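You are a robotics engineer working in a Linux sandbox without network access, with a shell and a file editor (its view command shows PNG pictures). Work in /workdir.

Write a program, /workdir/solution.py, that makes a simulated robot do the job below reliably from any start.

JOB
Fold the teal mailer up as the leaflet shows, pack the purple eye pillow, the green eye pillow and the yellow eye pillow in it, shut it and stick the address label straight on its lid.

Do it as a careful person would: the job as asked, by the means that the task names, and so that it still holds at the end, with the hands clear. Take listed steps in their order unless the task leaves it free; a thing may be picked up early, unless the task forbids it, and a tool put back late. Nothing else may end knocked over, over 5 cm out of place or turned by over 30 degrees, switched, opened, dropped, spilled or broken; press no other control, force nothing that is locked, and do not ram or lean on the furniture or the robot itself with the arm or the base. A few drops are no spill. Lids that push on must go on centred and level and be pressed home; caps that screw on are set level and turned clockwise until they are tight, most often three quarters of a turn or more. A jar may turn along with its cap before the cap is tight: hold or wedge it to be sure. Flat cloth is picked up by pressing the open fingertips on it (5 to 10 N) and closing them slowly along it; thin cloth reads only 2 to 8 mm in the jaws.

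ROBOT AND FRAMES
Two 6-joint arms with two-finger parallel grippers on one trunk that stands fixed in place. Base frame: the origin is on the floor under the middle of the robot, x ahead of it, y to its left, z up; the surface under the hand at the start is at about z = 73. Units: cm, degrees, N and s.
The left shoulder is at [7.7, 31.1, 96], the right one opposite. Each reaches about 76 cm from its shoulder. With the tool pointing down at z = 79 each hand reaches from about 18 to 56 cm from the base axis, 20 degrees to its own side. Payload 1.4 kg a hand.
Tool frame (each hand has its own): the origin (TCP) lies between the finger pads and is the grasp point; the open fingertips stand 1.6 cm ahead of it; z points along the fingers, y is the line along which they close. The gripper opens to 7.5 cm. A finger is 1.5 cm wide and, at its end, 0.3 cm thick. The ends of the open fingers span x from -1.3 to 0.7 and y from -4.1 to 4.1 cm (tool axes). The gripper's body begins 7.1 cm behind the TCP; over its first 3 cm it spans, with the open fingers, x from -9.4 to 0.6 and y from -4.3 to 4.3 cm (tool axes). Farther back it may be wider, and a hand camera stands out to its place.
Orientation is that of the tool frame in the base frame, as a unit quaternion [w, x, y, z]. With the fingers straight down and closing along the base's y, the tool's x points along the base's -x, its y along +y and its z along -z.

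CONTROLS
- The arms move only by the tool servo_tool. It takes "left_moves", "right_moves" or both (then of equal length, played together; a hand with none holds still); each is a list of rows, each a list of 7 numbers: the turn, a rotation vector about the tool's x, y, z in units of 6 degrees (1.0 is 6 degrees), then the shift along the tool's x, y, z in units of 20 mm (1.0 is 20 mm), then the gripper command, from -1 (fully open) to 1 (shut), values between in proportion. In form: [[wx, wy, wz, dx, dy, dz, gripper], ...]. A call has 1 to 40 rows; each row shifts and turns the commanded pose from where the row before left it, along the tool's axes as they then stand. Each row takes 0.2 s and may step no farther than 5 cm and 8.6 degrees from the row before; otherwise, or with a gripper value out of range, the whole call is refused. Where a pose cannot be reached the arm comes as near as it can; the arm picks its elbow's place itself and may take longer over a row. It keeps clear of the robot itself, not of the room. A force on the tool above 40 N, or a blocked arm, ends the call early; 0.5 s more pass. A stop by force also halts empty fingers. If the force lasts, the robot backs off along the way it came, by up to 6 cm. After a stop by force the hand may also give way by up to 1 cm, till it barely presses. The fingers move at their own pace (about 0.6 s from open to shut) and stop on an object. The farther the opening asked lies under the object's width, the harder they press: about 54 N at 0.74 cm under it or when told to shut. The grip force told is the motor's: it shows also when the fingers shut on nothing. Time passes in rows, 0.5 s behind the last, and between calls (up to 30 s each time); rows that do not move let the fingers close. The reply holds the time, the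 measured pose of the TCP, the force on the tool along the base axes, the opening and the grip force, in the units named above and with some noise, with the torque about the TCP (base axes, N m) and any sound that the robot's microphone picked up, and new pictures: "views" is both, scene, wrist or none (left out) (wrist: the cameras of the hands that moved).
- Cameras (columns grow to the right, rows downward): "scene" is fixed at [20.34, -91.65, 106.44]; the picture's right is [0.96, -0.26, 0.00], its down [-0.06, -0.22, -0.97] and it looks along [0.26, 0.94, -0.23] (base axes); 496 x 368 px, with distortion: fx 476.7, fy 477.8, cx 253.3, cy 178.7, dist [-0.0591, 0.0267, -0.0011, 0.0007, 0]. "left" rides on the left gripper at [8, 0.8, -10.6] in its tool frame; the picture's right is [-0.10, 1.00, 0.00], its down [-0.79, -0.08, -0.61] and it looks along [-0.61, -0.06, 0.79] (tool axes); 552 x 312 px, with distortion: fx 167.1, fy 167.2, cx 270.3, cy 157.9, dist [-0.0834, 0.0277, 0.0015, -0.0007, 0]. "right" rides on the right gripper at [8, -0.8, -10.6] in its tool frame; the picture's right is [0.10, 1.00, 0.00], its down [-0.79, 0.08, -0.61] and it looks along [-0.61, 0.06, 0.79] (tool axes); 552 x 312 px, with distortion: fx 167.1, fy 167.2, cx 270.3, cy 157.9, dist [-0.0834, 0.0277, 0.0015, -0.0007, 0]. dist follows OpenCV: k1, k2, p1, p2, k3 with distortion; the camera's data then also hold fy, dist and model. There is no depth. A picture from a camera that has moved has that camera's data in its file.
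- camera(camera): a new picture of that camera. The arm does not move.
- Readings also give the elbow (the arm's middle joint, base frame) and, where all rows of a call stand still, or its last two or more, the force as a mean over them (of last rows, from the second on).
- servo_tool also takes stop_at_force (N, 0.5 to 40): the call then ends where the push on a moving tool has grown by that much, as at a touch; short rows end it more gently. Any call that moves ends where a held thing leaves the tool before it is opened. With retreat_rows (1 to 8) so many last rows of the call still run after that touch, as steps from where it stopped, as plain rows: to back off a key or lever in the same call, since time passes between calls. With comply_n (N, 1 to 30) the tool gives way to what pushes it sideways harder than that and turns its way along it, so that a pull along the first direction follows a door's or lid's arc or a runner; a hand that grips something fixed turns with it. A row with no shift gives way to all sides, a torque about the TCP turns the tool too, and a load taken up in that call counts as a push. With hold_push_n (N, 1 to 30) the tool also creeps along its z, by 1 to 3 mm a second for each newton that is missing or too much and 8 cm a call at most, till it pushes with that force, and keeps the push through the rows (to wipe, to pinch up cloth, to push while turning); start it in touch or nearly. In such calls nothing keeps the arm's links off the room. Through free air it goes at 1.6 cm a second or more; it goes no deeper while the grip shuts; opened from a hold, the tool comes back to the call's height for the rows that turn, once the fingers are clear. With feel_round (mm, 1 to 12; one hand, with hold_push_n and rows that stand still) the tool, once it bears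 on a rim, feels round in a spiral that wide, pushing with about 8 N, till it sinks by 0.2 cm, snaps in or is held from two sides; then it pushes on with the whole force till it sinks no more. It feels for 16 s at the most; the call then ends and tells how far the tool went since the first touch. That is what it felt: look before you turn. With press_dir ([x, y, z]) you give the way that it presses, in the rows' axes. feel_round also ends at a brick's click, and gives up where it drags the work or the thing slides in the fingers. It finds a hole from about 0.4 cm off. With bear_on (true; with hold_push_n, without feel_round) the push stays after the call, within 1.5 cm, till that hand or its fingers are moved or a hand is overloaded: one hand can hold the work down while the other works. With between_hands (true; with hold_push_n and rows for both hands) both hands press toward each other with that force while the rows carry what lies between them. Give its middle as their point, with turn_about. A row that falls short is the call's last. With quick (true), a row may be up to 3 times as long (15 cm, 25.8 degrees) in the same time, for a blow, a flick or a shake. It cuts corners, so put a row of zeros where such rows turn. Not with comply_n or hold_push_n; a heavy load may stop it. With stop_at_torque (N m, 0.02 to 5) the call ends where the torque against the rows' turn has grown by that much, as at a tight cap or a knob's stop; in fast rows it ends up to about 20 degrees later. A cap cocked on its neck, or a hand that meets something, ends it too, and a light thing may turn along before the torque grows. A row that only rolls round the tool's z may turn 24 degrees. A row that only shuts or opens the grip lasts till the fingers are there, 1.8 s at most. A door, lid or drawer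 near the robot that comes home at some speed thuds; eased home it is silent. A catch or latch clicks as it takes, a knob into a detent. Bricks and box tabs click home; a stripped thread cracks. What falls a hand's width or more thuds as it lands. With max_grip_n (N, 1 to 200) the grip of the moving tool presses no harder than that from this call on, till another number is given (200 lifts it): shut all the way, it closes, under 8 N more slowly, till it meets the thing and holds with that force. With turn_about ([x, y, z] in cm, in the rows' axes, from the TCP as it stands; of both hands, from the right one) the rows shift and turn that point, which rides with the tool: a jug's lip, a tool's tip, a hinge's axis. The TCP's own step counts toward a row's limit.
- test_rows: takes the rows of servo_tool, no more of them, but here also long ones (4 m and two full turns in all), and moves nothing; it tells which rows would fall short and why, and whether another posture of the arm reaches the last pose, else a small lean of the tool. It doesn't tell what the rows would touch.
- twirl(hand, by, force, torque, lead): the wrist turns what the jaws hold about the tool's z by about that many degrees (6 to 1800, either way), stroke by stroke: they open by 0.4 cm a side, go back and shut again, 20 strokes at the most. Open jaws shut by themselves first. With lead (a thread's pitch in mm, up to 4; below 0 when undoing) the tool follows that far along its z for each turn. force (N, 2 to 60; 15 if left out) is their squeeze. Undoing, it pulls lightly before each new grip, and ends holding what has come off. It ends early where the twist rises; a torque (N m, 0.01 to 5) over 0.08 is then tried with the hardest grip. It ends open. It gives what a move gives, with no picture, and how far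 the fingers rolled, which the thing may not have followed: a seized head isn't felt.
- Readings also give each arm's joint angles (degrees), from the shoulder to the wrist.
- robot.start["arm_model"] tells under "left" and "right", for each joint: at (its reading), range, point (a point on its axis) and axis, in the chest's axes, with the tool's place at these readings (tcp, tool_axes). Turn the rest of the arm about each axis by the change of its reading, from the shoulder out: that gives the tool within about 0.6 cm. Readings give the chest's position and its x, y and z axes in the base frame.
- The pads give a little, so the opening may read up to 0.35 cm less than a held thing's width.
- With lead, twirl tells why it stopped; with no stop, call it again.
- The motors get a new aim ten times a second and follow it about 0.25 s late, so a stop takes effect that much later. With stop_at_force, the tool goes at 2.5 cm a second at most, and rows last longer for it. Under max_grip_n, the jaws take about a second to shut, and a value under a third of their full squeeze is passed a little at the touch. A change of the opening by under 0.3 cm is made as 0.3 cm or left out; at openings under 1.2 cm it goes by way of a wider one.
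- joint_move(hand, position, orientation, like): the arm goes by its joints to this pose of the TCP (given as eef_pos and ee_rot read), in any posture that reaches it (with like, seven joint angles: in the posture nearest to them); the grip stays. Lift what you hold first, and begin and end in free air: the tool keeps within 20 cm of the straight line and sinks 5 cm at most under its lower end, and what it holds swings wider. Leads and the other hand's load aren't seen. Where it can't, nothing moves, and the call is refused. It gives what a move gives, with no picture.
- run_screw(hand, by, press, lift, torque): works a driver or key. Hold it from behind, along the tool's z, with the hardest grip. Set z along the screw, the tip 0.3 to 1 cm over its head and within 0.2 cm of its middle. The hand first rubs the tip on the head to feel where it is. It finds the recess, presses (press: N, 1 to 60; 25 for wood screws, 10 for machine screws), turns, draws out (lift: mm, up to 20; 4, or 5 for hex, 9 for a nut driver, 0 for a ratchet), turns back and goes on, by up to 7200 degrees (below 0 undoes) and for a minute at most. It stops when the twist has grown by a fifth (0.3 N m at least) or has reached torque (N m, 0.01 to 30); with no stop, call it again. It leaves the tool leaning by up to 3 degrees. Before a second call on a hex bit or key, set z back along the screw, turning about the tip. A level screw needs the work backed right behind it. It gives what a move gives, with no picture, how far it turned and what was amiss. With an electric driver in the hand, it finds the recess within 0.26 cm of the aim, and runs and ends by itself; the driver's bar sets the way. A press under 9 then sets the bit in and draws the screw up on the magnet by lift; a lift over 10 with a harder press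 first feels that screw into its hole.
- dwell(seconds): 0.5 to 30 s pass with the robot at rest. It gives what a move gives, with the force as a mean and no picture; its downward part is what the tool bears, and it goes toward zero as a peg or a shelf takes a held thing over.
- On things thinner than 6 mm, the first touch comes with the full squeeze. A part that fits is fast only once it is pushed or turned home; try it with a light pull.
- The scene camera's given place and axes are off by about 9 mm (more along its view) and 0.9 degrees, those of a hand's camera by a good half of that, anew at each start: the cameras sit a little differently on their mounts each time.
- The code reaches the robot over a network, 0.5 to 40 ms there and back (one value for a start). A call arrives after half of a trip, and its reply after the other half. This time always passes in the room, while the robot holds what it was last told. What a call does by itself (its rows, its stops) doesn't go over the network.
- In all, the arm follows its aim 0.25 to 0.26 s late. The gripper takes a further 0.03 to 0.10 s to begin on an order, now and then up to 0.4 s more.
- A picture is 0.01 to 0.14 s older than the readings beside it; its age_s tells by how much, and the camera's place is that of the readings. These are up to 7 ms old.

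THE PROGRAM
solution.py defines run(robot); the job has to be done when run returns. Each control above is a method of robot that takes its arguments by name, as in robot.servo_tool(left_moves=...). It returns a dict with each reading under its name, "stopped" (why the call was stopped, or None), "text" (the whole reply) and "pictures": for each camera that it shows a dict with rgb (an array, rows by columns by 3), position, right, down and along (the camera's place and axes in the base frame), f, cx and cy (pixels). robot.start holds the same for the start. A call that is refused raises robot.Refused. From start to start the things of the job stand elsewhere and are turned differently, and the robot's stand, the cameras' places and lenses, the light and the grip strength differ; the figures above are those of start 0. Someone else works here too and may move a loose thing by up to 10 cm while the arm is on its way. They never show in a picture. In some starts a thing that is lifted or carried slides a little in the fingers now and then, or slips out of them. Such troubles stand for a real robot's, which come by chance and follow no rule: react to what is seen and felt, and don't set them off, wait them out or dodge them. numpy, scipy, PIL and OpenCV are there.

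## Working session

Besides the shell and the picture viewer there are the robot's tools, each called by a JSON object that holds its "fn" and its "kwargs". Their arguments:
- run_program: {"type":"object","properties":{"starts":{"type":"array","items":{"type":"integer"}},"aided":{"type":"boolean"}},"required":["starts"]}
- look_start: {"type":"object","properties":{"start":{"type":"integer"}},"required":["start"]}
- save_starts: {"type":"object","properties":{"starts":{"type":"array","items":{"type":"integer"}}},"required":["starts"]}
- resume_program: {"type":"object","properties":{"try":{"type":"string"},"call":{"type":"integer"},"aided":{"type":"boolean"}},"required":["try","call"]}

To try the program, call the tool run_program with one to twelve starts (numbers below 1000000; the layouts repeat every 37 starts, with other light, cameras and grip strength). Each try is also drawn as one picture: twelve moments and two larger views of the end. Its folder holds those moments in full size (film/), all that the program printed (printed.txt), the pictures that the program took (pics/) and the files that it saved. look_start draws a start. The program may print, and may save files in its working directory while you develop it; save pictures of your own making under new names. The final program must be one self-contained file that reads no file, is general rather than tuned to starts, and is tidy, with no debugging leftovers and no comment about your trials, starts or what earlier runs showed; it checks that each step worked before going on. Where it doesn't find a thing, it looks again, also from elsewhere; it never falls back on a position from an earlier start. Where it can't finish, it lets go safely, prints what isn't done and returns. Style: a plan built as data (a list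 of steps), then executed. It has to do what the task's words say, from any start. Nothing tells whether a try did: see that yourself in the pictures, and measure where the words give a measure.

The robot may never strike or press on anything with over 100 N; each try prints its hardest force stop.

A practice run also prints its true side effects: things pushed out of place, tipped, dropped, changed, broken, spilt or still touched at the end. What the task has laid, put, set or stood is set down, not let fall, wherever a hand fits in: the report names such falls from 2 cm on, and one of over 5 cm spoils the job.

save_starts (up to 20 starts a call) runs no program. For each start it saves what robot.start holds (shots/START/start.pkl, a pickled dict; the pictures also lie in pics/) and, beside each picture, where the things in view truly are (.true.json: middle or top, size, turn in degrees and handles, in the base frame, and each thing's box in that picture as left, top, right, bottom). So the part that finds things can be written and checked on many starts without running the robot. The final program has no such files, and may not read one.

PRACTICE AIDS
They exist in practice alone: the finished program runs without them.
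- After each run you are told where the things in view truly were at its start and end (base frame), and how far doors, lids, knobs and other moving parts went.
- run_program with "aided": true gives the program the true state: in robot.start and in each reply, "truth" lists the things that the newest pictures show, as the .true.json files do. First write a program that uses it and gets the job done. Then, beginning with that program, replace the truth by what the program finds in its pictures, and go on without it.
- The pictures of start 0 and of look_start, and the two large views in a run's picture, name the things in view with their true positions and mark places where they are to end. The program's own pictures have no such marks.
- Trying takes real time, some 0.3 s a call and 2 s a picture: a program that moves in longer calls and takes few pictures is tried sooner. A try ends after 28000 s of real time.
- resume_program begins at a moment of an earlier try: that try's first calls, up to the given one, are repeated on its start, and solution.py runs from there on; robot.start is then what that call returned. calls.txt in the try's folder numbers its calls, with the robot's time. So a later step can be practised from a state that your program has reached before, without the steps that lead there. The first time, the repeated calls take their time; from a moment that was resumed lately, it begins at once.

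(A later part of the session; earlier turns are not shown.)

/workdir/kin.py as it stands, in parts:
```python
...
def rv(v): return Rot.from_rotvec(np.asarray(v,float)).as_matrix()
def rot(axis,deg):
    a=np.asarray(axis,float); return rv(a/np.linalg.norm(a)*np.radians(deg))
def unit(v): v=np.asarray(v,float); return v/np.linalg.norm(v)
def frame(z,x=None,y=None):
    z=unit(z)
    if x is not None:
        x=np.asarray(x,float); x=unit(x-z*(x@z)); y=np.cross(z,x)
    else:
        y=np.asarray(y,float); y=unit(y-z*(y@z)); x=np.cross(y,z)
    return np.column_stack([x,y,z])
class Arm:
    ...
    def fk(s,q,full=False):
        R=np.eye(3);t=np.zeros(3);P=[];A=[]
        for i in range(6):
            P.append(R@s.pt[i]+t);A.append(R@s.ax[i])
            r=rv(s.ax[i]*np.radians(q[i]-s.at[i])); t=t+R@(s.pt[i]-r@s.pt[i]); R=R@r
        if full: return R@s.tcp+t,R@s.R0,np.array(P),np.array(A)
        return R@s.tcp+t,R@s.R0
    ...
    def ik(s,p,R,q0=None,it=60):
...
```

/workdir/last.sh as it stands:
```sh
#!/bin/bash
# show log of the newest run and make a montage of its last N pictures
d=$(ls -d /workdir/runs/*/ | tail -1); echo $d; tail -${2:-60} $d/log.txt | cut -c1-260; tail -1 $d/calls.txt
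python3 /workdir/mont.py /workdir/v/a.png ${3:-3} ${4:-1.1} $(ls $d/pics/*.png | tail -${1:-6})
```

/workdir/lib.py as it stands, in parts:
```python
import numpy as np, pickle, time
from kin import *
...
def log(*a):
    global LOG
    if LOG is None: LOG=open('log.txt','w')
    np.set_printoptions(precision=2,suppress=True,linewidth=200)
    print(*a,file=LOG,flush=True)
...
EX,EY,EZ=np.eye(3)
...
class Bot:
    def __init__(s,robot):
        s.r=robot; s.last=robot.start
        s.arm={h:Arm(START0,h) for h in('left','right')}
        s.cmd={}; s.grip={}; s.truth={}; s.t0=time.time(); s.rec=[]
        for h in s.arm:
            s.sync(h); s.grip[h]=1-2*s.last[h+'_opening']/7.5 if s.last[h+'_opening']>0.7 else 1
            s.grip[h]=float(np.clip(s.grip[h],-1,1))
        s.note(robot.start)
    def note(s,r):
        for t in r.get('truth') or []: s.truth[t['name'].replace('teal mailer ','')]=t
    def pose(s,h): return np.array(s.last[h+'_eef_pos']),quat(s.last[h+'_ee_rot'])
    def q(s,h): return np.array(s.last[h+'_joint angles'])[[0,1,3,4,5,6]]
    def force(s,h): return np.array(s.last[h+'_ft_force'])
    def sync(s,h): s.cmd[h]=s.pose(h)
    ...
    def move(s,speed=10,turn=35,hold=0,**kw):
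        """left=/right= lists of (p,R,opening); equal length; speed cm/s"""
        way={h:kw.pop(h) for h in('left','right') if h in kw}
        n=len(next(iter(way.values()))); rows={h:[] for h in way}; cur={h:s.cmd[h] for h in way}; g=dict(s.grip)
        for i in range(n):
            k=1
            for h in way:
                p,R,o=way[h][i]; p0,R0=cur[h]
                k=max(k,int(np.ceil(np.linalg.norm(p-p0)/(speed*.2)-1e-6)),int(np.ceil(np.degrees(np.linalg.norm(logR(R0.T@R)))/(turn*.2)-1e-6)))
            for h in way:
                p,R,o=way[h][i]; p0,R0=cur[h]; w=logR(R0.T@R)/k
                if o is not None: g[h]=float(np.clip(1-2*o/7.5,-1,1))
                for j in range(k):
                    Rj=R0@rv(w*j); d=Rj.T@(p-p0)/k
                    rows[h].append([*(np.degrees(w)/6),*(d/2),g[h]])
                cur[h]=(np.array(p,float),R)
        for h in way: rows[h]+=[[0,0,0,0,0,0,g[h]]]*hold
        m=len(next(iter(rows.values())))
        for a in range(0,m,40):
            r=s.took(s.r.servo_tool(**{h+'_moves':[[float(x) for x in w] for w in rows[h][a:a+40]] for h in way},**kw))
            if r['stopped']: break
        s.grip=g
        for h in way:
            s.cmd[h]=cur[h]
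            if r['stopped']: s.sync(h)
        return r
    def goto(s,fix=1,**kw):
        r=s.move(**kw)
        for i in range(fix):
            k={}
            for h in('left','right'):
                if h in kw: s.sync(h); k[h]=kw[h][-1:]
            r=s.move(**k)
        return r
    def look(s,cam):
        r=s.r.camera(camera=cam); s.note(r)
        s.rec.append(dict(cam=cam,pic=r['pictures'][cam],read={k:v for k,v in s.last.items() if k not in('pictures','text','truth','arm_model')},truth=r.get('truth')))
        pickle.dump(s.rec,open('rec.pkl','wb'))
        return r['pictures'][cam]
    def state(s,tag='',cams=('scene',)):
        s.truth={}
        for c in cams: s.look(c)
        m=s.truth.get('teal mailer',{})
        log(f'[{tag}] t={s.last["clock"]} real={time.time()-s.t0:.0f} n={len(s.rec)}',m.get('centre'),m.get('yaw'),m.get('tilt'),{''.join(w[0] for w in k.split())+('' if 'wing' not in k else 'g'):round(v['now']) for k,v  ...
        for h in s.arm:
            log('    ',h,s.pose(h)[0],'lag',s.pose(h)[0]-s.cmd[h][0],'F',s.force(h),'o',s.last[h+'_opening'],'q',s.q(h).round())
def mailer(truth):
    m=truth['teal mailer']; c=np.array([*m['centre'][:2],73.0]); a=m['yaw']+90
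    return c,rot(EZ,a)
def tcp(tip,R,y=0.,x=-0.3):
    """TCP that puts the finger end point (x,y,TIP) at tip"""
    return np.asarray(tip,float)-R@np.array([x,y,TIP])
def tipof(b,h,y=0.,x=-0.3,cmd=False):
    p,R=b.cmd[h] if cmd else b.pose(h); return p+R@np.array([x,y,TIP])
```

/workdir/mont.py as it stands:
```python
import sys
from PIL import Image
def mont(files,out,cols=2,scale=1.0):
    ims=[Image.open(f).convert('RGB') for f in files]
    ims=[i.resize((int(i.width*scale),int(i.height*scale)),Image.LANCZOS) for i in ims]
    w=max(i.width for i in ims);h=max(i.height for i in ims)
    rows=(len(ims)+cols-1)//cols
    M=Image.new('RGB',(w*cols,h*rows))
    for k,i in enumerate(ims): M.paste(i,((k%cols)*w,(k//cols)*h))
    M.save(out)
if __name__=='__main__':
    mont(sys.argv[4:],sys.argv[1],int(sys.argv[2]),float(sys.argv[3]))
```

```bash
cd /workdir; ./last.sh 3
```

```text
/workdir/runs/007_start0/
   !! None ['left hand out of reach, approached as far as the arm can: row 29 (row 29: joint 4 at its end (1 is at the shoulder); short by 1.7 cm and 0.0 degrees)']
   !! None ['left hand out of reach, approached as far as the arm can: row 1 (row 1: joint 4 at its end (1 is at the shoulder); short by 1.6 cm and 0.0 degrees)']
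[pin] t=9.2 real=10 n=1 [36.6, -9.5, 73.1] -86.0 0 {}
     left [41.19 -1.82 75.71] lag [-0.91  8.3   4.08] F [-0.2  1.2  0. ] o 7.5 q [37. 79. 29. 78. 85. 41.]
     right [ 25.93 -13.4   79.15] lag [-0.    0.15  2.36] F [ 0.3 -0.3  1. ] o 7.5 q [ 56.  12. 143.  12. 105. -40.]
0.6 [-13.89  -2.85   3.02] [0.5 0.3 0.4]
0.4 [-13.91  -2.84   2.8 ] [ 0.4  0.1 -0.1]
0.2 [-13.89  -2.8    2.55] [ 0.8  0.2 -0.1]
0.1 [-13.92  -2.87   2.48] [-0.7 -0.8  0.4]
0 [-13.92  -2.87   2.48] [ 0.  -0.2  0.2]
-0.1 [-13.89  -2.85   2.33] [-0.3 -0.2  0.7]
-13.4 [-13.53  -3.1    2.33] [-0.4 -1.1  0.6]
-13 [-13.1   -3.12   2.37] [-1.4 -1.   0.3]
-12.5 [-12.56  -2.98   2.39] [0.1 0.4 0.6]
-12 [-12.05  -3.14   2.33] [-0.1 -0.2  0.4]
-11.5 [-11.53  -3.15   2.31] [-0.5  0.3  0.3]
-11 [-11.04  -3.09   2.39] [-1.   0.4 -0.4]
[r push] t=17.9 real=22 n=2 [36.6, -9.5, 73.1] -86.0 0 {}
     left [41.2  -1.84 75.72] lag [-0.9   8.28  4.09] F [-1.4  1.2 -0.2] o 7.5 q [37. 79. 29. 78. 85. 41.]
     right [ 28.77 -13.43  78.2 ] lag [-0.06 -0.08  2.41] F [-1.   0.4 -0.4] o 7.5 q [ 51.  17. 140.   8. 105. -45.]
-11 0.3 [-11.15  -3.21   2.45] [-0.6 -0.2 -0.3]
-11 0.6 [-11.18  -3.2    2.78] [0.1 0.2 0. ]
-11 1 [-11.22  -3.25   3.21] [-0.1  0.  -1.2]
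-11 2 [-11.21  -3.29   4.19] [-0.3  0.5 -0.4]
[r lift] t=20.9 real=26 n=3 [36.6, -9.5, 73.1] -86.0 0 {}
     left [41.2  -1.84 75.71] lag [-0.9   8.28  4.08] F [0.3 1.4 0.1] o 7.5 q [37. 80. 29. 78. 85. 41.]
     right [ 28.63 -13.63  79.98] lag [-0.2  -0.28  2.19] F [-0.3  0.5 -0.4] o 7.5 q [ 51.  13. 139.  14. 105. -45.]
[-10.13  -3.12   4.78] [-0.3 -0.4 -0.3]
[r lift] t=21.9 real=28 n=5 [36.6, -9.5, 73.1] -86.0 0 {}
     left [41.2  -1.84 75.71] lag [-0.9   8.28  4.08] F [-0.6  0.3  0.2] o 7.5 q [37. 80. 29. 78. 85. 41.]
     right [ 29.69 -13.4   80.58] lag [-0.13 -0.12  2.29] F [-0.3 -0.4 -0.3] o 7.5 q [ 50.  13. 137.  15. 104. -46.]
25 21.9 s camera
```

View /workdir/v/a.png

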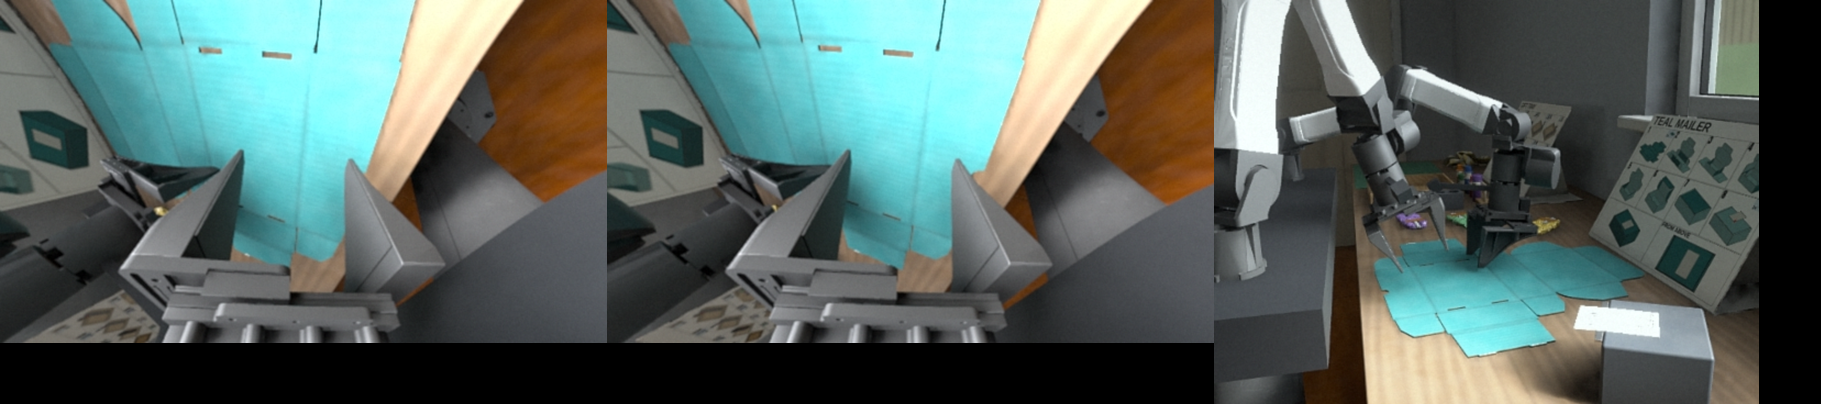

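```bash
cd /workdir; python3 - <<'E'
s=open('lib.py').read()
s=s.replace("""        for i in range(n):
            k=1
""","""        for h in way:
            q=s.q(h)
            for p,R,o in way[h]:
                q,e,a=s.arm[h].ik(p,R,q)
                if e>0.3 or a>1.5: log('   UNREACHABLE',h,p,q,e,a); raise RuntimeError('unreachable')
        for i in range(n):
            k=1
""")
open('lib.py','w').write(s)
E
cat > solution.py <<'E'
import sys; sys.path.insert(0,'/workdir')
from lib import *
def run(robot):
    b=Bot(robot); c,M=mailer(b.truth); U,V=M[:,0],M[:,1]
    W=lambda u,v,z: c+M@np.array([u,v,z])
    RL=frame(-EZ*np.cos(.3)-V*np.sin(.3),x=V)
    t=np.radians(20)
    RR=frame(U*np.sin(t)-EZ*np.cos(t),x=-V)
    s=1
    P=lambda u,z,R=RR,o=7.5: (tcp(W(u,-3,z),R,s*o/2),R,o)
    RL=frame(-EZ*np.cos(.25)-V*np.sin(.25),x=-V)
    b.goto(left=[(tcp(W(2.5,25,14),RL),RL,7.5),(tcp(W(2.5,-2,1.5),RL),RL,7.5)],right=[P(-13.9,12),P(-13.9,1)])
    b.move(left=[(tcp(W(2.5,-2,-3),RL),RL,7.5)],speed=3)
    def rep(*a): log(*a,M.T@(tipof(b,'right',3.75)-c),b.force('right'))
    b.state('pin',('scene',))
    for z in (0.6,0.4,0.2,0.1,0,-0.1):
        b.move(right=[P(-13.9,z)],speed=3); rep(z)
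        if b.force('right')[2]>2.5: break
    z+=0.1
    for u in (-13.4,-13,-12.5,-12,-11.5,-11):
        b.move(right=[P(u,z)],speed=3); rep(u)
    b.state('r push',('right',))
    for u,z in((-11,0.3),(-11,0.6),(-11,1),(-11,2)):
        b.move(right=[P(u,z)],speed=3);rep(u,z)
    b.state('r lift',('right',))
    b.move(right=[P(-10.,2.5)],speed=3);rep()
    b.state('r lift',('right','scene'))
E
```

```text
(no output)
```

{"fn": "run_program", "kwargs": {"starts": [30], "aided": true}}

```text
start 30: the program crashed; ended at 0 s after 0 calls; force stops 0; side effects: none; picture: runs/008_start30/film.png
truly, at the start (base frame, cm): teal mailer middle [36.7, -0.6, 73.1], turned -88.0 degrees; eye pillow middle [27.8, 32.5, 73.9], turned 168.0 degrees; teal mailer inside top [37.1, -0.6, 73.3], turned -88.0 degrees; eye pillow middle [40.8, 34.3, 73.9], turned -74.0 degrees; eye pillow middle [60.6, 27.5, 73.9], turned 162.0 degrees; address label middle [46.6, -32.0, 80.5], turned -115.0 degrees; foam insert middle [36.7, 53.5, 75.3], turned -89.0 degrees; teal mailer front wall middle [26.8, -1.0, 73.1], turned to 0.0 degrees (shut 90.0, open 0.0); teal mailer right front ear middle [27.5, -14.5, 73.1], turned to -0.0 degrees (shut 90.0, open 0.0); gift tray middle [36.7, 72.0, 75.1], turned -90.0 degrees; teal mailer right outer wall middle [37.3, -14.7, 73.1], turned to 0.0 degrees (shut 90.0, open 0.0); teal mailer left front ear middle [26.3, 12.4, 73.1], turned to -0.0 degrees (shut 90.0, open 0.0); teal mailer right wall top middle [37.4, -18.3, 73.1], turned to 0.0 degrees (shut 90.0, open 0.0); teal mailer left outer wall middle [36.1, 13.5, 73.1], turned to 0.0 degrees (shut 90.0, open 0.0); teal mailer back wall middle [46.6, -0.2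, 73.1], turned to -0.0 degrees (shut 90.0, open 0.0); teal mailer right inner wall middle [37.6, -21.8, 73.1], turned to 0.0 degrees (shut 90.0, open 0.0)
truly, at the end (base frame, cm): teal mailer middle [36.7, -0.6, 73.1], turned -88.0 degrees; eye pillow middle [27.8, 32.5, 73.9], turned 168.0 degrees; teal mailer inside top [37.1, -0.6, 73.3], turned -88.0 degrees; eye pillow middle [40.8, 34.3, 73.9], turned -74.0 degrees; eye pillow middle [60.6, 27.5, 73.9], turned 162.0 degrees; address label middle [46.6, -32.0, 80.5], turned -115.0 degrees; foam insert middle [36.7, 53.5, 75.3], turned -89.0 degrees; teal mailer front wall middle [26.8, -1.0, 73.1], turned to 0.0 degrees (shut 90.0, open 0.0); teal mailer right front ear middle [27.5, -14.5, 73.1], turned to -0.0 degrees (shut 90.0, open 0.0); gift tray middle [36.7, 72.0, 75.1], turned -90.0 degrees; teal mailer right outer wall middle [37.3, -14.7, 73.1], turned to 0.0 degrees (shut 90.0, open 0.0); teal mailer left front ear middle [26.3, 12.4, 73.1], turned to -0.0 degrees (shut 90.0, open 0.0); teal mailer right wall top middle [37.4, -18.3, 73.1], turned to 0.0 degrees (shut 90.0, open 0.0); teal mailer left outer wall middle [36.1, 13.5, 73.1], turned to 0.0 degrees (shut 90.0, open 0.0); teal mailer back wall middle [46.6, -0.2, 73.1], turned to -0.0 degrees (shut 90.0, open 0.0); teal mailer right inner wall middle [37.6, -21.8, 73.1], turned to 0.0 degrees (shut 90.0, open 0.0)
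truly, parts that move: teal mailer front wall turns from 90 (shut) to 0 (open) degrees: 0 at the start, 0 to 0 on the way, 0 at the end; teal mailer right front ear turns from 90 (shut) to 0 (open) degrees: -0 at the start, -0 to -0 on the way, -0 at the end; teal mailer right outer wall turns from 90 (shut) to 0 (open) degrees: 0 at the start, 0 to 0 on the way, 0 at the end; teal mailer left front ear turns from 90 (shut) to 0 (open) degrees: -0 at the start, -0 to -0 on the way, -0 at the end; teal mailer right wall top turns from 90 (shut) to 0 (open) degrees: 0 at the start, 0 to 0 on the way, 0 at the end; teal mailer left outer wall turns from 90 (shut) to 0 (open) degrees: 0 at the start, 0 to 0 on the way, 0 at the end; teal mailer back wall turns from 90 (shut) to 0 (open) degrees: -0 at the start, -0 to -0 on the way, -0 at the end; teal mailer right inner wall turns from 90 (shut) to 0 (open) degrees: 0 at the start, 0 to 0 on the way, 0 at the end
Traceback (most recent call last):
  File "solution.py", line 12, in run
    b.goto(left=[(tcp(W(2.5,25,14),RL),RL,7.5),(tcp(W(2.5,-2,1.5),RL),RL,7.5)],right=[P(-13.9,12),P(-13.9,1)])
    ~~~~~~^^^^^^^^^^^^^^^^^^^^^^^^^^^^^^^^^^^^^^^^^^^^^^^^^^^^^^^^^^^^^^^^^^^^^^^^^^^^^^^^^^^^^^^^^^^^^^^^^^^^
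  File "/workdir/lib.py", line 66, in goto
    r=s.move(**kw)
  File "/workdir/lib.py", line 42, in move
    if e>0.3 or a>1.5: log('   UNREACHABLE',h,p,q,e,a); raise RuntimeError('unreachable')
                                                        ^^^^^^^^^^^^^^^^^^^^^^^^^^^^^^^^^
RuntimeError: unreachable
```

```bash
cd /workdir; ./last.sh 3
```

```text
/workdir/runs/008_start30/
   UNREACHABLE left [39.26 -2.41 76.12] [ 35.99  44.38 100.04  26.65  78.74 118.  ] 0.8310162243713552 10.867073761174884tail: cannot open '/workdir/runs/008_start30//calls.txt' for reading: No such file or directory
```

View /workdir/v/a.png

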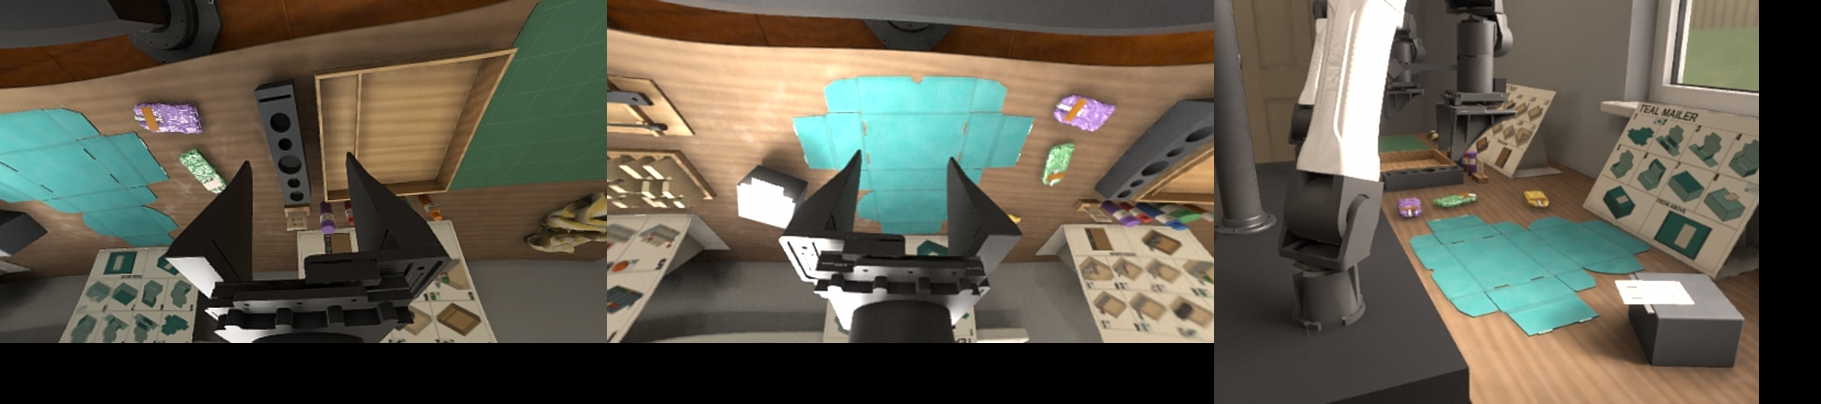

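```bash
cd /workdir; pip list 2>/dev/null | head -30; cat > mock.py <<'E'
"""Kinematic dry run of solution.py: reach and clearance only."""
import sys,json,pickle,runpy,os,numpy as np
sys.path.insert(0,'/workdir')
from kin import *
def spheres(arm,q,o,side):
    p,R,P,A=arm.fk(q,True); S=[]
    def T(x,y,z,r,n): S.append((*(p+R@np.array([x,y,z])),r,n))
    for s in(-1,1):
        for z,xm,th in((1.3,-.9,.35),(0,-1.6,.6),(-1.5,-2.6,1.0),(-3,-4,1.4),(-4.5,-5.6,1.9),(-6,-7.6,2.4)):
            r=max(th/2,.3)
            for x in np.linspace(xm+r,.6-r,max(2,int((.6-xm)/1.2))): T(x,s*(o/2+th/2),z,r,0)
    for x in(-7.9,-5.5,-3.3,-.9):
        for y in(-3.3,-1.1,1.1,3.3): T(x,y,-8.6,1.6,1)
    for z in(-12,-14.5,-17,-19): T(-4.4,0,z,3.0,2)
    for x in(0,2,4,6): T(x,0,-11,1.,3)
    T(8.5,.8 if side=='left' else -.8,-11.2,1.8,3)
    S.append((*(P[4]+A[4]*np.sign(A[4]@(P[4]-(p+R@[-4.4,0,-16.6])))*1.5),3.4,4))
    S.append((*P[3],4.,4))
    a=P[2]; d=unit(P[3]-P[2]); n=np.cross(d,A[2]); 
    k=a+d*1.4+n*5.8
    for t in np.linspace(0,1,8): S.append((*(k+(P[3]-k)*t),3.3,5)); S.append((*(P[1]+(P[2]-P[1])*t),3.8,6))
    return np.array(S)
NAMES=['finger','plate','motor','camera','wrist','forearm','upper']
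def clear(a,b):
    D=np.linalg.norm(a[:,None,:3]-b[None,:,:3],axis=2)-a[:,None,3]-b[None,:,3]
    i,j=np.unravel_index(D.argmin(),D.shape); return D[i,j],NAMES[int(a[i,4])],NAMES[int(b[j,4])]
class Mock:
    class Refused(Exception): pass
    def __init__(s,n,last=None):
        s.start=pickle.load(open(f'/workdir/shots/{n}/start.pkl','rb'))
        s.arm={h:Arm(s.start,h) for h in('left','right')}
        if last: s.start.update(last)
        s.start['truth']=sum([json.load(open(f'/workdir/shots/{n}/pics/000_{c}.true.json'))['things'] for c in('scene','left','right')],[])
        s.q={h:np.array(s.start[h+'_joint angles'])[[0,1,3,4,5,6]] for h in s.arm}
        s.c={h:s.arm[h].fk(s.q[h]) for h in s.arm}; s.o={h:s.start[h+'_opening'] for h in s.arm}; s.t=0; s.n=0
    def reply(s):
        r=dict(stopped=None,text='',clock=round(s.t,1),truth=s.start['truth'],pictures=s.start['pictures'])
        for h in s.arm:
            p,R=s.arm[h].fk(s.q[h]); x=Rot.from_matrix(R).as_quat(); q=s.q[h]
            r.update({h+'_eef_pos':list(p),h+'_ee_rot':[x[3],*x[:3]],h+'_ft_force':[0,0,0],h+'_opening':s.o[h],h+'_grip_force':0,h+'_joint angles':[q[0],q[1],0,*q[2:]]})
        return r
    def camera(s,camera): return s.reply()
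    def dwell(s,seconds): return s.reply()
    def servo_tool(s,left_moves=None,right_moves=None,**k):
        s.n+=1; mv={h:m for h,m in(('left',left_moves),('right',right_moves)) if m}; worst=(99,);bad={};low=(99,)
        for i in range(len(next(iter(mv.values())))):
            for h,m in mv.items():
                w=np.array(m[i]);p,R=s.c[h]
                assert np.linalg.norm(w[3:6])*2<=5 and np.linalg.norm(w[:3])*6<=8.6
                s.c[h]=(p+R@w[3:6]*2,R@rv(np.radians(w[:3]*6)));s.o[h]=(1-w[6])*3.75
                s.q[h],e,a=s.arm[h].ik(*s.c[h],s.q[h])
                if e>.2 or a>1: bad[h]=(i,s.q[h].round(),round(e,1),round(a,1))
            S={h:spheres(s.arm[h],s.q[h],s.o[h],h) for h in s.arm}
            worst=min(worst,(*clear(S['left'],S['right']),i))
            for h in S:
                x=S[h][S[h][:,4]>0]; j=(x[:,2]-x[:,3]).argmin(); low=min(low,(x[j,2]-x[j,3]-73,h,NAMES[int(x[j,4])],i))
            s.t+=.2
        s.t+=.5
        if bad or worst[0]<1.5 or low[0]<1: print('call',s.n,'reach',bad,'clear',round(worst[0],1),worst[1:],'low',round(low[0],1),low[1:])
        return s.reply()
if __name__=='__main__':
    os.makedirs('/tmp/mock',exist_ok=True); os.chdir('/tmp/mock')
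    last=None
    if len(sys.argv)>2: last=pickle.load(open('/workdir/runs/'+sys.argv[2]+'/reads.pkl','rb'))[int(sys.argv[3])]
    m=Mock(int(sys.argv[1]),last)
    try: runpy.run_path('/workdir/solution.py')['run'](m)
    except RuntimeError as e: print(e); os.system('tail -2 log.txt')
    print('dry run:',m.n,'calls',round(m.t),'s')
E
sed -i 's/RL=frame(-EZ\*np.cos(.25)-V\*np.sin(.25),x=-V)/RL=frame(-EZ*np.cos(.25)-V*np.sin(.25),x=V)/' solution.py; python3 mock.py 30
```

```text
call 13 reach {} clear 1.4 ('finger', 'finger', 0) low 5.4 ('left', 'camera', 0)
call 14 reach {} clear 0.9 ('finger', 'finger', 0) low 5.4 ('left', 'camera', 0)
call 15 reach {} clear 0.4 ('finger', 'finger', 0) low 5.4 ('left', 'camera', 0)
call 16 reach {} clear 0.3 ('finger', 'finger', 0) low 5.4 ('left', 'camera', 0)
call 17 reach {} clear 0.3 ('finger', 'finger', 0) low 5.4 ('left', 'camera', 0)
call 18 reach {} clear 0.3 ('finger', 'finger', 0) low 5.4 ('left', 'camera', 0)
call 19 reach {} clear -0.1 ('finger', 'finger', 1) low 5.4 ('left', 'camera', 0)
call 20 reach {} clear -1.0 ('finger', 'finger', 1) low 5.4 ('left', 'camera', 0)
dry run: 20 calls 22 s
```

```bash
cd /workdir; python3 - <<'E'
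s=open('lib.py').read()
s=s.replace("""        s.note(robot.start)
""","""        s.note(robot.start); s.mem={}; s.hist=[]
        if s.last['clock']>0:
            best=None
            for f in sorted(glob.glob('/workdir/runs/*/hist.pkl'))[::-1]:
                for e in pickle.load(open(f,'rb')):
                    if abs(e['last']['clock']-s.last['clock'])<.35 and all(np.abs(np.array(e['last'][h+'_eef_pos'])-s.last[h+'_eef_pos']).max()<.25 for h in s.arm): best=e
                if best: break
            if best: s.cmd,s.grip,s.mem=best['cmd'],best['grip'],best['mem']
            log('resumed',best is not None)
    def save(s):
        s.hist.append(copy.deepcopy(dict(last={k:v for k,v in s.last.items() if k not in('pictures','text','truth','arm_model')},cmd=s.cmd,grip=s.grip,mem=s.mem)))
        pickle.dump(s.hist,open('hist.pkl','wb'))
""")
s=s.replace("import numpy as np, pickle, time","import numpy as np, pickle, time, glob, copy")
s=s.replace("""            if r['stopped']: s.sync(h)
""","""            if r['stopped']: s.sync(h)
        s.save()
""")
open('lib.py','w').write(s)
s=open('mock.py').read()
s=s.replace("""last=pickle.load(open('/workdir/runs/'+sys.argv[2]+'/reads.pkl','rb'))[int(sys.argv[3])]""","""
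        d='/workdir/runs/'+sys.argv[2]; t=[float(l.split()[1]) for l in open(d+'/calls.txt') if l.split()[0]==sys.argv[3]][0]
        last=min(pickle.load(open(d+'/hist.pkl','rb')),key=lambda e:abs(e['last']['clock']-t))['last']""")
open('mock.py','w').write(s)
s=open('solution.py').read()
s=s.replace("W(2.5,","W(4.5,").replace("RL,7.5)","RL,2.5)")
open('solution.py','w').write(s)
E
python3 mock.py 30
```

```text
dry run: 20 calls 22 s
```

{"fn": "run_program", "kwargs": {"starts": [30], "aided": true}}

```text
start 30: the program ran to its end; ended at 21 s after 22 calls; force stops 0; side effects: order box is still touched; picture: runs/009_start30/film.png
truly, at the start (base frame, cm): teal mailer middle [36.7, -0.6, 73.1], turned -88.0 degrees; eye pillow middle [27.8, 32.5, 73.9], turned 168.0 degrees; teal mailer inside top [37.1, -0.6, 73.3], turned -88.0 degrees; eye pillow middle [40.8, 34.3, 73.9], turned -74.0 degrees; eye pillow middle [60.6, 27.5, 73.9], turned 162.0 degrees; address label middle [46.6, -32.0, 80.5], turned -115.0 degrees; foam insert middle [36.7, 53.5, 75.3], turned -89.0 degrees; teal mailer front wall middle [26.8, -1.0, 73.1], turned to 0.0 degrees (shut 90.0, open 0.0); teal mailer right front ear middle [27.5, -14.5, 73.1], turned to -0.0 degrees (shut 90.0, open 0.0); gift tray middle [36.7, 72.0, 75.1], turned -90.0 degrees; teal mailer right outer wall middle [37.3, -14.7, 73.1], turned to 0.0 degrees (shut 90.0, open 0.0); teal mailer left front ear middle [26.3, 12.4, 73.1], turned to -0.0 degrees (shut 90.0, open 0.0); teal mailer right wall top middle [37.4, -18.3, 73.1], turned to 0.0 degrees (shut 90.0, open 0.0); teal mailer left outer wall middle [36.1, 13.5, 73.1], turned to 0.0 degrees (shut 90.0, open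 0.0); teal mailer back wall middle [46.6, -0.2, 73.1], turned to -0.0 degrees (shut 90.0, open 0.0); teal mailer right inner wall middle [37.6, -21.8, 73.1], turned to 0.0 degrees (shut 90.0, open 0.0)
truly, at the end (base frame, cm): teal mailer middle [36.8, -0.7, 73.2], turned -87.0 degrees; eye pillow middle [27.8, 32.5, 73.9], turned 168.0 degrees; teal mailer inside top [37.2, -0.7, 73.3], turned -87.0 degrees; eye pillow middle [40.8, 34.3, 73.9], turned -74.0 degrees; eye pillow middle [60.6, 27.5, 73.9], turned 162.0 degrees; address label middle [46.6, -32.0, 80.5], turned -115.0 degrees; teal mailer back wall middle [46.7, -0.2, 73.1], turned to 0.0 degrees (shut 90.0, open 0.0); teal mailer front wall middle [26.9, -1.1, 73.2], turned to 1.3 degrees (shut 90.0, open 0.0); teal mailer right front ear middle [27.7, -14.6, 73.2], turned to -0.0 degrees (shut 90.0, open 0.0); teal mailer right back ear middle [47.2, -13.7, 73.2], turned to 0.0 degrees (shut 90.0, open 0.0); teal mailer right outer wall middle [37.5, -14.8, 73.2], turned to 0.0 degrees (shut 90.0, open 0.0); teal mailer lid middle [56.4, 0.3, 73.2], turned to -0.0 degrees (shut 90.0, open 0.0); teal mailer left back ear middle [45.9, 13.3, 73.2], turned to 0.0 degrees (shut 90.0, open 0.0); teal mailer left outer wall middle [36.1, 13.4, 73.2], turned to 0.0 degrees (shut 90.0, open 0.0); teal mailer right wall top middle [37.6, -18.3, 73.2], turned to -0.0 degrees (shut 90.0, open 0.0); teal mailer left front ear middle [26.4, 12.3, 73.2], turned to -0.0 degrees (shut 90.0, open 0.0)
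truly, parts that move: teal mailer front wall turns from 90 (shut) to 0 (open) degrees: 0 at the start, 0 to 1.3 on the way, 1.3 at the end; teal mailer right front ear turns from 90 (shut) to 0 (open) degrees: -0 at the start, -0 to -0 on the way, -0 at the end; teal mailer right outer wall turns from 90 (shut) to 0 (open) degrees: 0 at the start, 0 to 0 on the way, 0 at the end; teal mailer left front ear turns from 90 (shut) to 0 (open) degrees: -0 at the start, -0 to -0 on the way, -0 at the end; teal mailer right wall top turns from 90 (shut) to 0 (open) degrees: 0 at the start, 0 to 0 on the way, -0 at the end; teal mailer left outer wall turns from 90 (shut) to 0 (open) degrees: 0 at the start, 0 to 0 on the way, 0 at the end; teal mailer back wall turns from 90 (shut) to 0 (open) degrees: -0 at the start, -0 to -0 on the way, 0 at the end; teal mailer right inner wall turns from 90 (shut) to 0 (open) degrees: 0 at the start, 0 to 0 on the way, 0 at the end
```

```bash
cd /workdir; ./last.sh 3
```

```text
/workdir/runs/009_start30/
[pin] t=10.1 real=11 n=1 [36.7, -0.6, 73.2] -88.0 0 {}
     left [41.19 -1.69 75.03] lag [-0.05  0.07  3.55] F [-4.9  4.  15.1] o 2.51 q [ 42.  56.  74.  40.  80. -44.]
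     right [25.95 -4.29 76.71] lag [ 0.05 -0.01 -0.08] F [-0.4 -0.1  0.2] o 7.5 q [ 65.  30. 122.  18. 108. -29.]
0.6 [-13.84  -2.96   0.57] [-0.7 -0.9  0.1]
0.4 [-13.85  -2.97   0.41] [-0.8 -0.1  0.7]
0.2 [-13.85  -2.97   0.4 ] [-0.3 -0.3  3.3]
-13.4 [-13.72  -3.05   0.38] [-2.4 -0.3  1.4]
-13 [-13.42  -3.12   0.44] [-0.3 -0.9  0.1]
-12.5 [-13.32  -3.09   0.36] [-4.  -0.3  3.5]
-12 [-13.26  -3.1    0.35] [-3.3  0.4  4.6]
-11.5 [-12.9   -3.16   0.4 ] [-1.3 -0.7  0. ]
-11 [-12.54  -3.22   0.36] [-4.1 -1.4  3.5]
[r push] t=16.5 real=25 n=2 [36.7, -0.6, 73.2] -87.0 0 {}
     left [41.23 -1.69 75.04] lag [-0.01  0.07  3.56] F [-4.2  3.  13. ] o 2.53 q [ 42.  56.  74.  40.  80. -44.]
     right [27.38 -4.38 76.02] lag [-1.42 -0.2  -0.07] F [-4.1 -1.4  3.5] o 7.5 q [ 62.  33. 120.  18. 105. -32.]
-11 0.3 [-12.55  -3.22   0.35] [-4.5 -0.4  2.8]
-11 0.6 [-12.53  -3.23   0.37] [-3.2 -1.7  1.1]
-11 1 [-12.49  -3.3    0.39] [-2.8  1.1 -0.6]
-11 2 [-11.92  -3.34   1.42] [ 0.3 -0.5 -0.6]
[r lift] t=19.6 real=31 n=3 [36.8, -0.7, 73.1] -87.0 0 {'fw': 1}
     left [41.29 -1.73 75.05] lag [0.05 0.03 3.57] F [-4.7  3.8 14.1] o 2.51 q [ 42.  56.  74.  40.  80. -44.]
     right [27.96 -4.51 77.13] lag [-0.84 -0.33 -0.66] F [ 0.3 -0.5 -0.6] o 7.5 q [ 61.  31. 119.  20. 106. -32.]
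[-10.42  -2.92   2.03] [ 0.6 -0.7 -0.1]
[r lift] t=20.5 real=34 n=5 [36.8, -0.7, 73.2] -87.0 0 {'fw': 1}
     left [41.29 -1.73 75.04] lag [0.05 0.03 3.56] F [-3.5  3.1 13.6] o 2.51 q [ 42.  56.  74.  40.  80. -44.]
     right [29.4  -4.06 77.78] lag [-0.4   0.08 -0.51] F [ 0.6 -0.7 -0.1] o 7.5 q [ 60.  31. 117.  20. 106. -34.]
22 20.5 s camera
```

View /workdir/v/a.png

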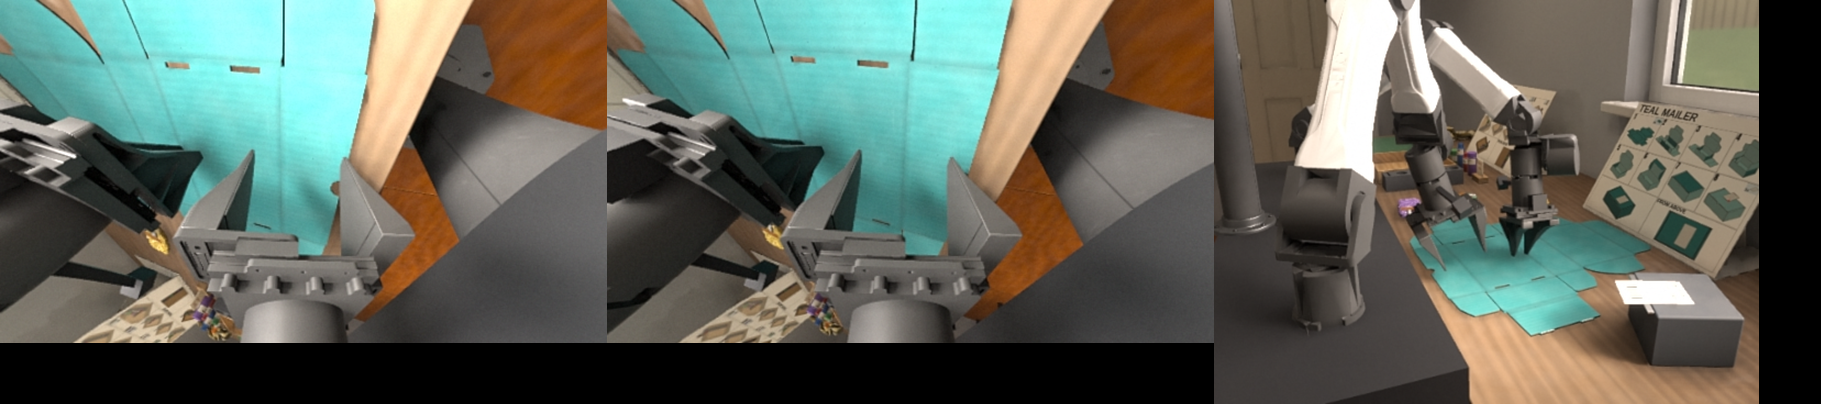

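```bash
cd /workdir; cat runs/009_start30/calls.txt | tr '\n' ';'; cat > solution.py <<'E'
import sys; sys.path.insert(0,'/workdir')
from lib import *
def run(robot):
    b=Bot(robot); c=np.array([36.7,-.6,73.]);M=rot(EZ,2); U,V=M[:,0],M[:,1]
    W=lambda u,v,z: c+M@np.array([u,v,z])
    t=np.radians(20)
    RR=frame(U*np.sin(t)-EZ*np.cos(t),x=-V)
    s=1
    P=lambda u,z,R=RR,o=7.5: (tcp(W(u,-3,z),R,s*o/2),R,o)
    def rep(*a): log(*a,M.T@(tipof(b,'right',3.75)-c),b.force('right'))
    for u,z in ((-10.5,.4),(-10,.4),(-9.5,.5),(-9,.5)):
        b.move(right=[P(u,z)],speed=3); rep(u)
    b.state('r push',('right',))
    for u,z in((-9,1),(-9,1.5),(-9,2),(-9,2.5)):
        b.move(right=[P(u,z)],speed=3);rep(u,z)
    b.state('r lift',('right',))
    b.move(right=[P(-9,3.5)],speed=3);rep()
    b.state('r lift',('right','scene'))
E
```

```text
1 7.2 s servo_tool;2 8.0 s servo_tool;3 10.1 s servo_tool;4 10.1 s camera;5 10.8 s servo_tool;6 11.5 s servo_tool;7 12.2 s servo_tool;8 12.9 s servo_tool;9 13.7 s servo_tool;10 14.4 s servo_tool;11 15.1 s servo_tool;12 15.8 s servo_tool;13 16.5 s servo_tool;14 16.5 s camera;15 17.2 s servo_tool;16 18.0 s servo_tool;17 18.7 s servo_tool;18 19.6 s servo_tool;19 19.6 s camera;20 20.5 s servo_tool;21 20.5 s camera;22 20.5 s camera;
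```

{"fn": "resume_program", "kwargs": {"try": "009_start30", "call": 13, "aided": true}}

```text
start 30: the program ran to its end; ended at 23 s after 13 calls; force stops 0; side effects: order box is still touched; picture: runs/010_start30/film.png
truly, at the start (base frame, cm): teal mailer middle [36.7, -0.6, 73.1], turned -88.0 degrees; eye pillow middle [27.8, 32.5, 73.9], turned 168.0 degrees; teal mailer inside top [37.1, -0.6, 73.3], turned -88.0 degrees; eye pillow middle [40.8, 34.3, 73.9], turned -74.0 degrees; eye pillow middle [60.6, 27.5, 73.9], turned 162.0 degrees; address label middle [46.6, -32.0, 80.5], turned -115.0 degrees; foam insert middle [36.7, 53.5, 75.3], turned -89.0 degrees; teal mailer front wall middle [26.8, -1.0, 73.1], turned to 0.0 degrees (shut 90.0, open 0.0); teal mailer right front ear middle [27.5, -14.5, 73.1], turned to -0.0 degrees (shut 90.0, open 0.0); gift tray middle [36.7, 72.0, 75.1], turned -90.0 degrees; teal mailer right outer wall middle [37.3, -14.7, 73.1], turned to 0.0 degrees (shut 90.0, open 0.0); teal mailer left front ear middle [26.3, 12.4, 73.1], turned to -0.0 degrees (shut 90.0, open 0.0); teal mailer right wall top middle [37.4, -18.3, 73.1], turned to 0.0 degrees (shut 90.0, open 0.0); teal mailer left outer wall middle [36.1, 13.5, 73.1], turned to 0.0 degrees (shut 90.0, open 0.0); teal mailer back wall middle [46.6, -0.2, 73.1], turned to -0.0 degrees (shut 90.0, open 0.0); teal mailer right inner wall middle [37.6, -21.8, 73.1], turned to 0.0 degrees (shut 90.0, open 0.0)
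truly, at the end (base frame, cm): teal mailer middle [37.4, -0.9, 73.1], turned -87.0 degrees; eye pillow middle [27.8, 32.5, 73.9], turned 168.0 degrees; teal mailer inside top [37.8, -0.9, 73.3], turned -87.0 degrees; eye pillow middle [40.8, 34.3, 73.9], turned -74.0 degrees; eye pillow middle [60.6, 27.5, 73.9], turned 162.0 degrees; address label middle [46.6, -32.0, 80.5], turned -115.0 degrees; teal mailer back wall middle [47.3, -0.3, 73.1], turned to 0.0 degrees (shut 90.0, open 0.0); teal mailer front wall middle [27.5, -1.5, 73.2], turned to 0.4 degrees (shut 90.0, open 0.0); teal mailer right front ear middle [28.4, -14.9, 73.2], turned to 0.0 degrees (shut 90.0, open 0.0); teal mailer right back ear middle [47.9, -13.8, 73.2], turned to 0.0 degrees (shut 90.0, open 0.0); teal mailer right outer wall middle [38.2, -15.0, 73.2], turned to 0.0 degrees (shut 90.0, open 0.0); teal mailer lid middle [57.0, 0.2, 73.2], turned to 0.0 degrees (shut 90.0, open 0.0); teal mailer left back ear middle [46.3, 13.1, 73.2], turned to 0.0 degrees (shut 90.0, open 0.0); teal mailer left outer wall middle [36.5, 13.2, 73.2], turned to 0.0 degrees (shut 90.0, open 0.0); teal mailer right wall top middle [38.4, -18.6, 73.2], turned to -0.0 degrees (shut 90.0, open 0.0); teal mailer left front ear middle [26.8, 12.0, 73.2], turned to 0.0 degrees (shut 90.0, open 0.0)
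truly, parts that move: teal mailer front wall turns from 90 (shut) to 0 (open) degrees: 0 at the start, -0.1 to 5.6 on the way, 0.4 at the end; teal mailer right front ear turns from 90 (shut) to 0 (open) degrees: -0 at the start, -0 to -0 on the way, 0 at the end; teal mailer right outer wall turns from 90 (shut) to 0 (open) degrees: 0 at the start, 0 to 0 on the way, 0 at the end; teal mailer left front ear turns from 90 (shut) to 0 (open) degrees: -0 at the start, -0 to -0 on the way, 0 at the end; teal mailer right wall top turns from 90 (shut) to 0 (open) degrees: 0 at the start, 0 to 0 on the way, -0 at the end; teal mailer left outer wall turns from 90 (shut) to 0 (open) degrees: 0 at the start, 0 to 0 on the way, 0 at the end; teal mailer back wall turns from 90 (shut) to 0 (open) degrees: -0 at the start, -0 to 0.6 on the way, 0 at the end; teal mailer right inner wall turns from 90 (shut) to 0 (open) degrees: 0 at the start, 0 to 0 on the way, 0 at the end
```

```bash
cd /workdir; ./last.sh 3
```

```text
/workdir/runs/010_start30/
resumed True
-10.5 [-12.51  -3.24   0.32] [-6.4 -0.6  5. ]
-10 [-12.46  -3.27   0.3 ] [-6.8 -0.8  5.3]
-9.5 [-12.27  -3.36   0.29] [-4.5 -2.1  1.6]
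-9 [-12.08  -3.49   0.25] [-6.9  0.5  4.3]
[r push] t=19.4 real=8 n=1 [37.1, -0.8, 73.2] -87.0 0 {}
     left [41.58 -1.84 75.04] lag [ 0.34 -0.08  3.56] F [-3.2  2.7 13.2] o 2.53 q [ 42.  56.  74.  39.  80. -44.]
     right [28.   -4.59 75.73] lag [-2.8  -0.48 -0.56] F [-6.9  0.5  4.3] o 7.5 q [ 59.  34. 117.  21. 102. -35.]
-9 1 [-11.99  -3.52   0.32] [-3.9  0.5 -0.3]
-9 1.5 [-11.84  -3.65   0.37] [-3.6 -0.5 -1.6]
-9 2 [-11.79  -3.65   0.74] [-3.4  0.9 -1.5]
-9 2.5 [-11.75  -3.66   1.22] [-2.9 -0.4 -2. ]
[r lift] t=22.2 real=14 n=2 [37.4, -0.9, 73.2] -87.0 1 {'fw': 6}
     left [41.77 -1.96 75.05] lag [ 0.53 -0.2   3.57] F [-2.5  2.8 15.5] o 2.53 q [ 42.  56.  74.  39.  80. -44.]
     right [28.32 -4.76 76.72] lag [-2.48 -0.65 -1.57] F [-2.9 -0.4 -2. ] o 7.5 q [ 59.  33. 117.  23. 103. -35.]
[-9.68 -3.02  3.1 ] [0.2 0.  0. ]
[r lift] t=23.2 real=17 n=4 [37.4, -0.9, 73.1] -87.0 0 {}
     left [41.77 -1.96 75.05] lag [ 0.53 -0.2   3.57] F [-2.6  2.5 13.2] o 2.53 q [ 42.  56.  74.  39.  80. -44.]
     right [30.17 -4.13 78.83] lag [-0.63 -0.02 -0.46] F [0.2 0.  0. ] o 7.5 q [ 58.  30. 116.  23. 106. -35.]
26 23.2 s camera
```

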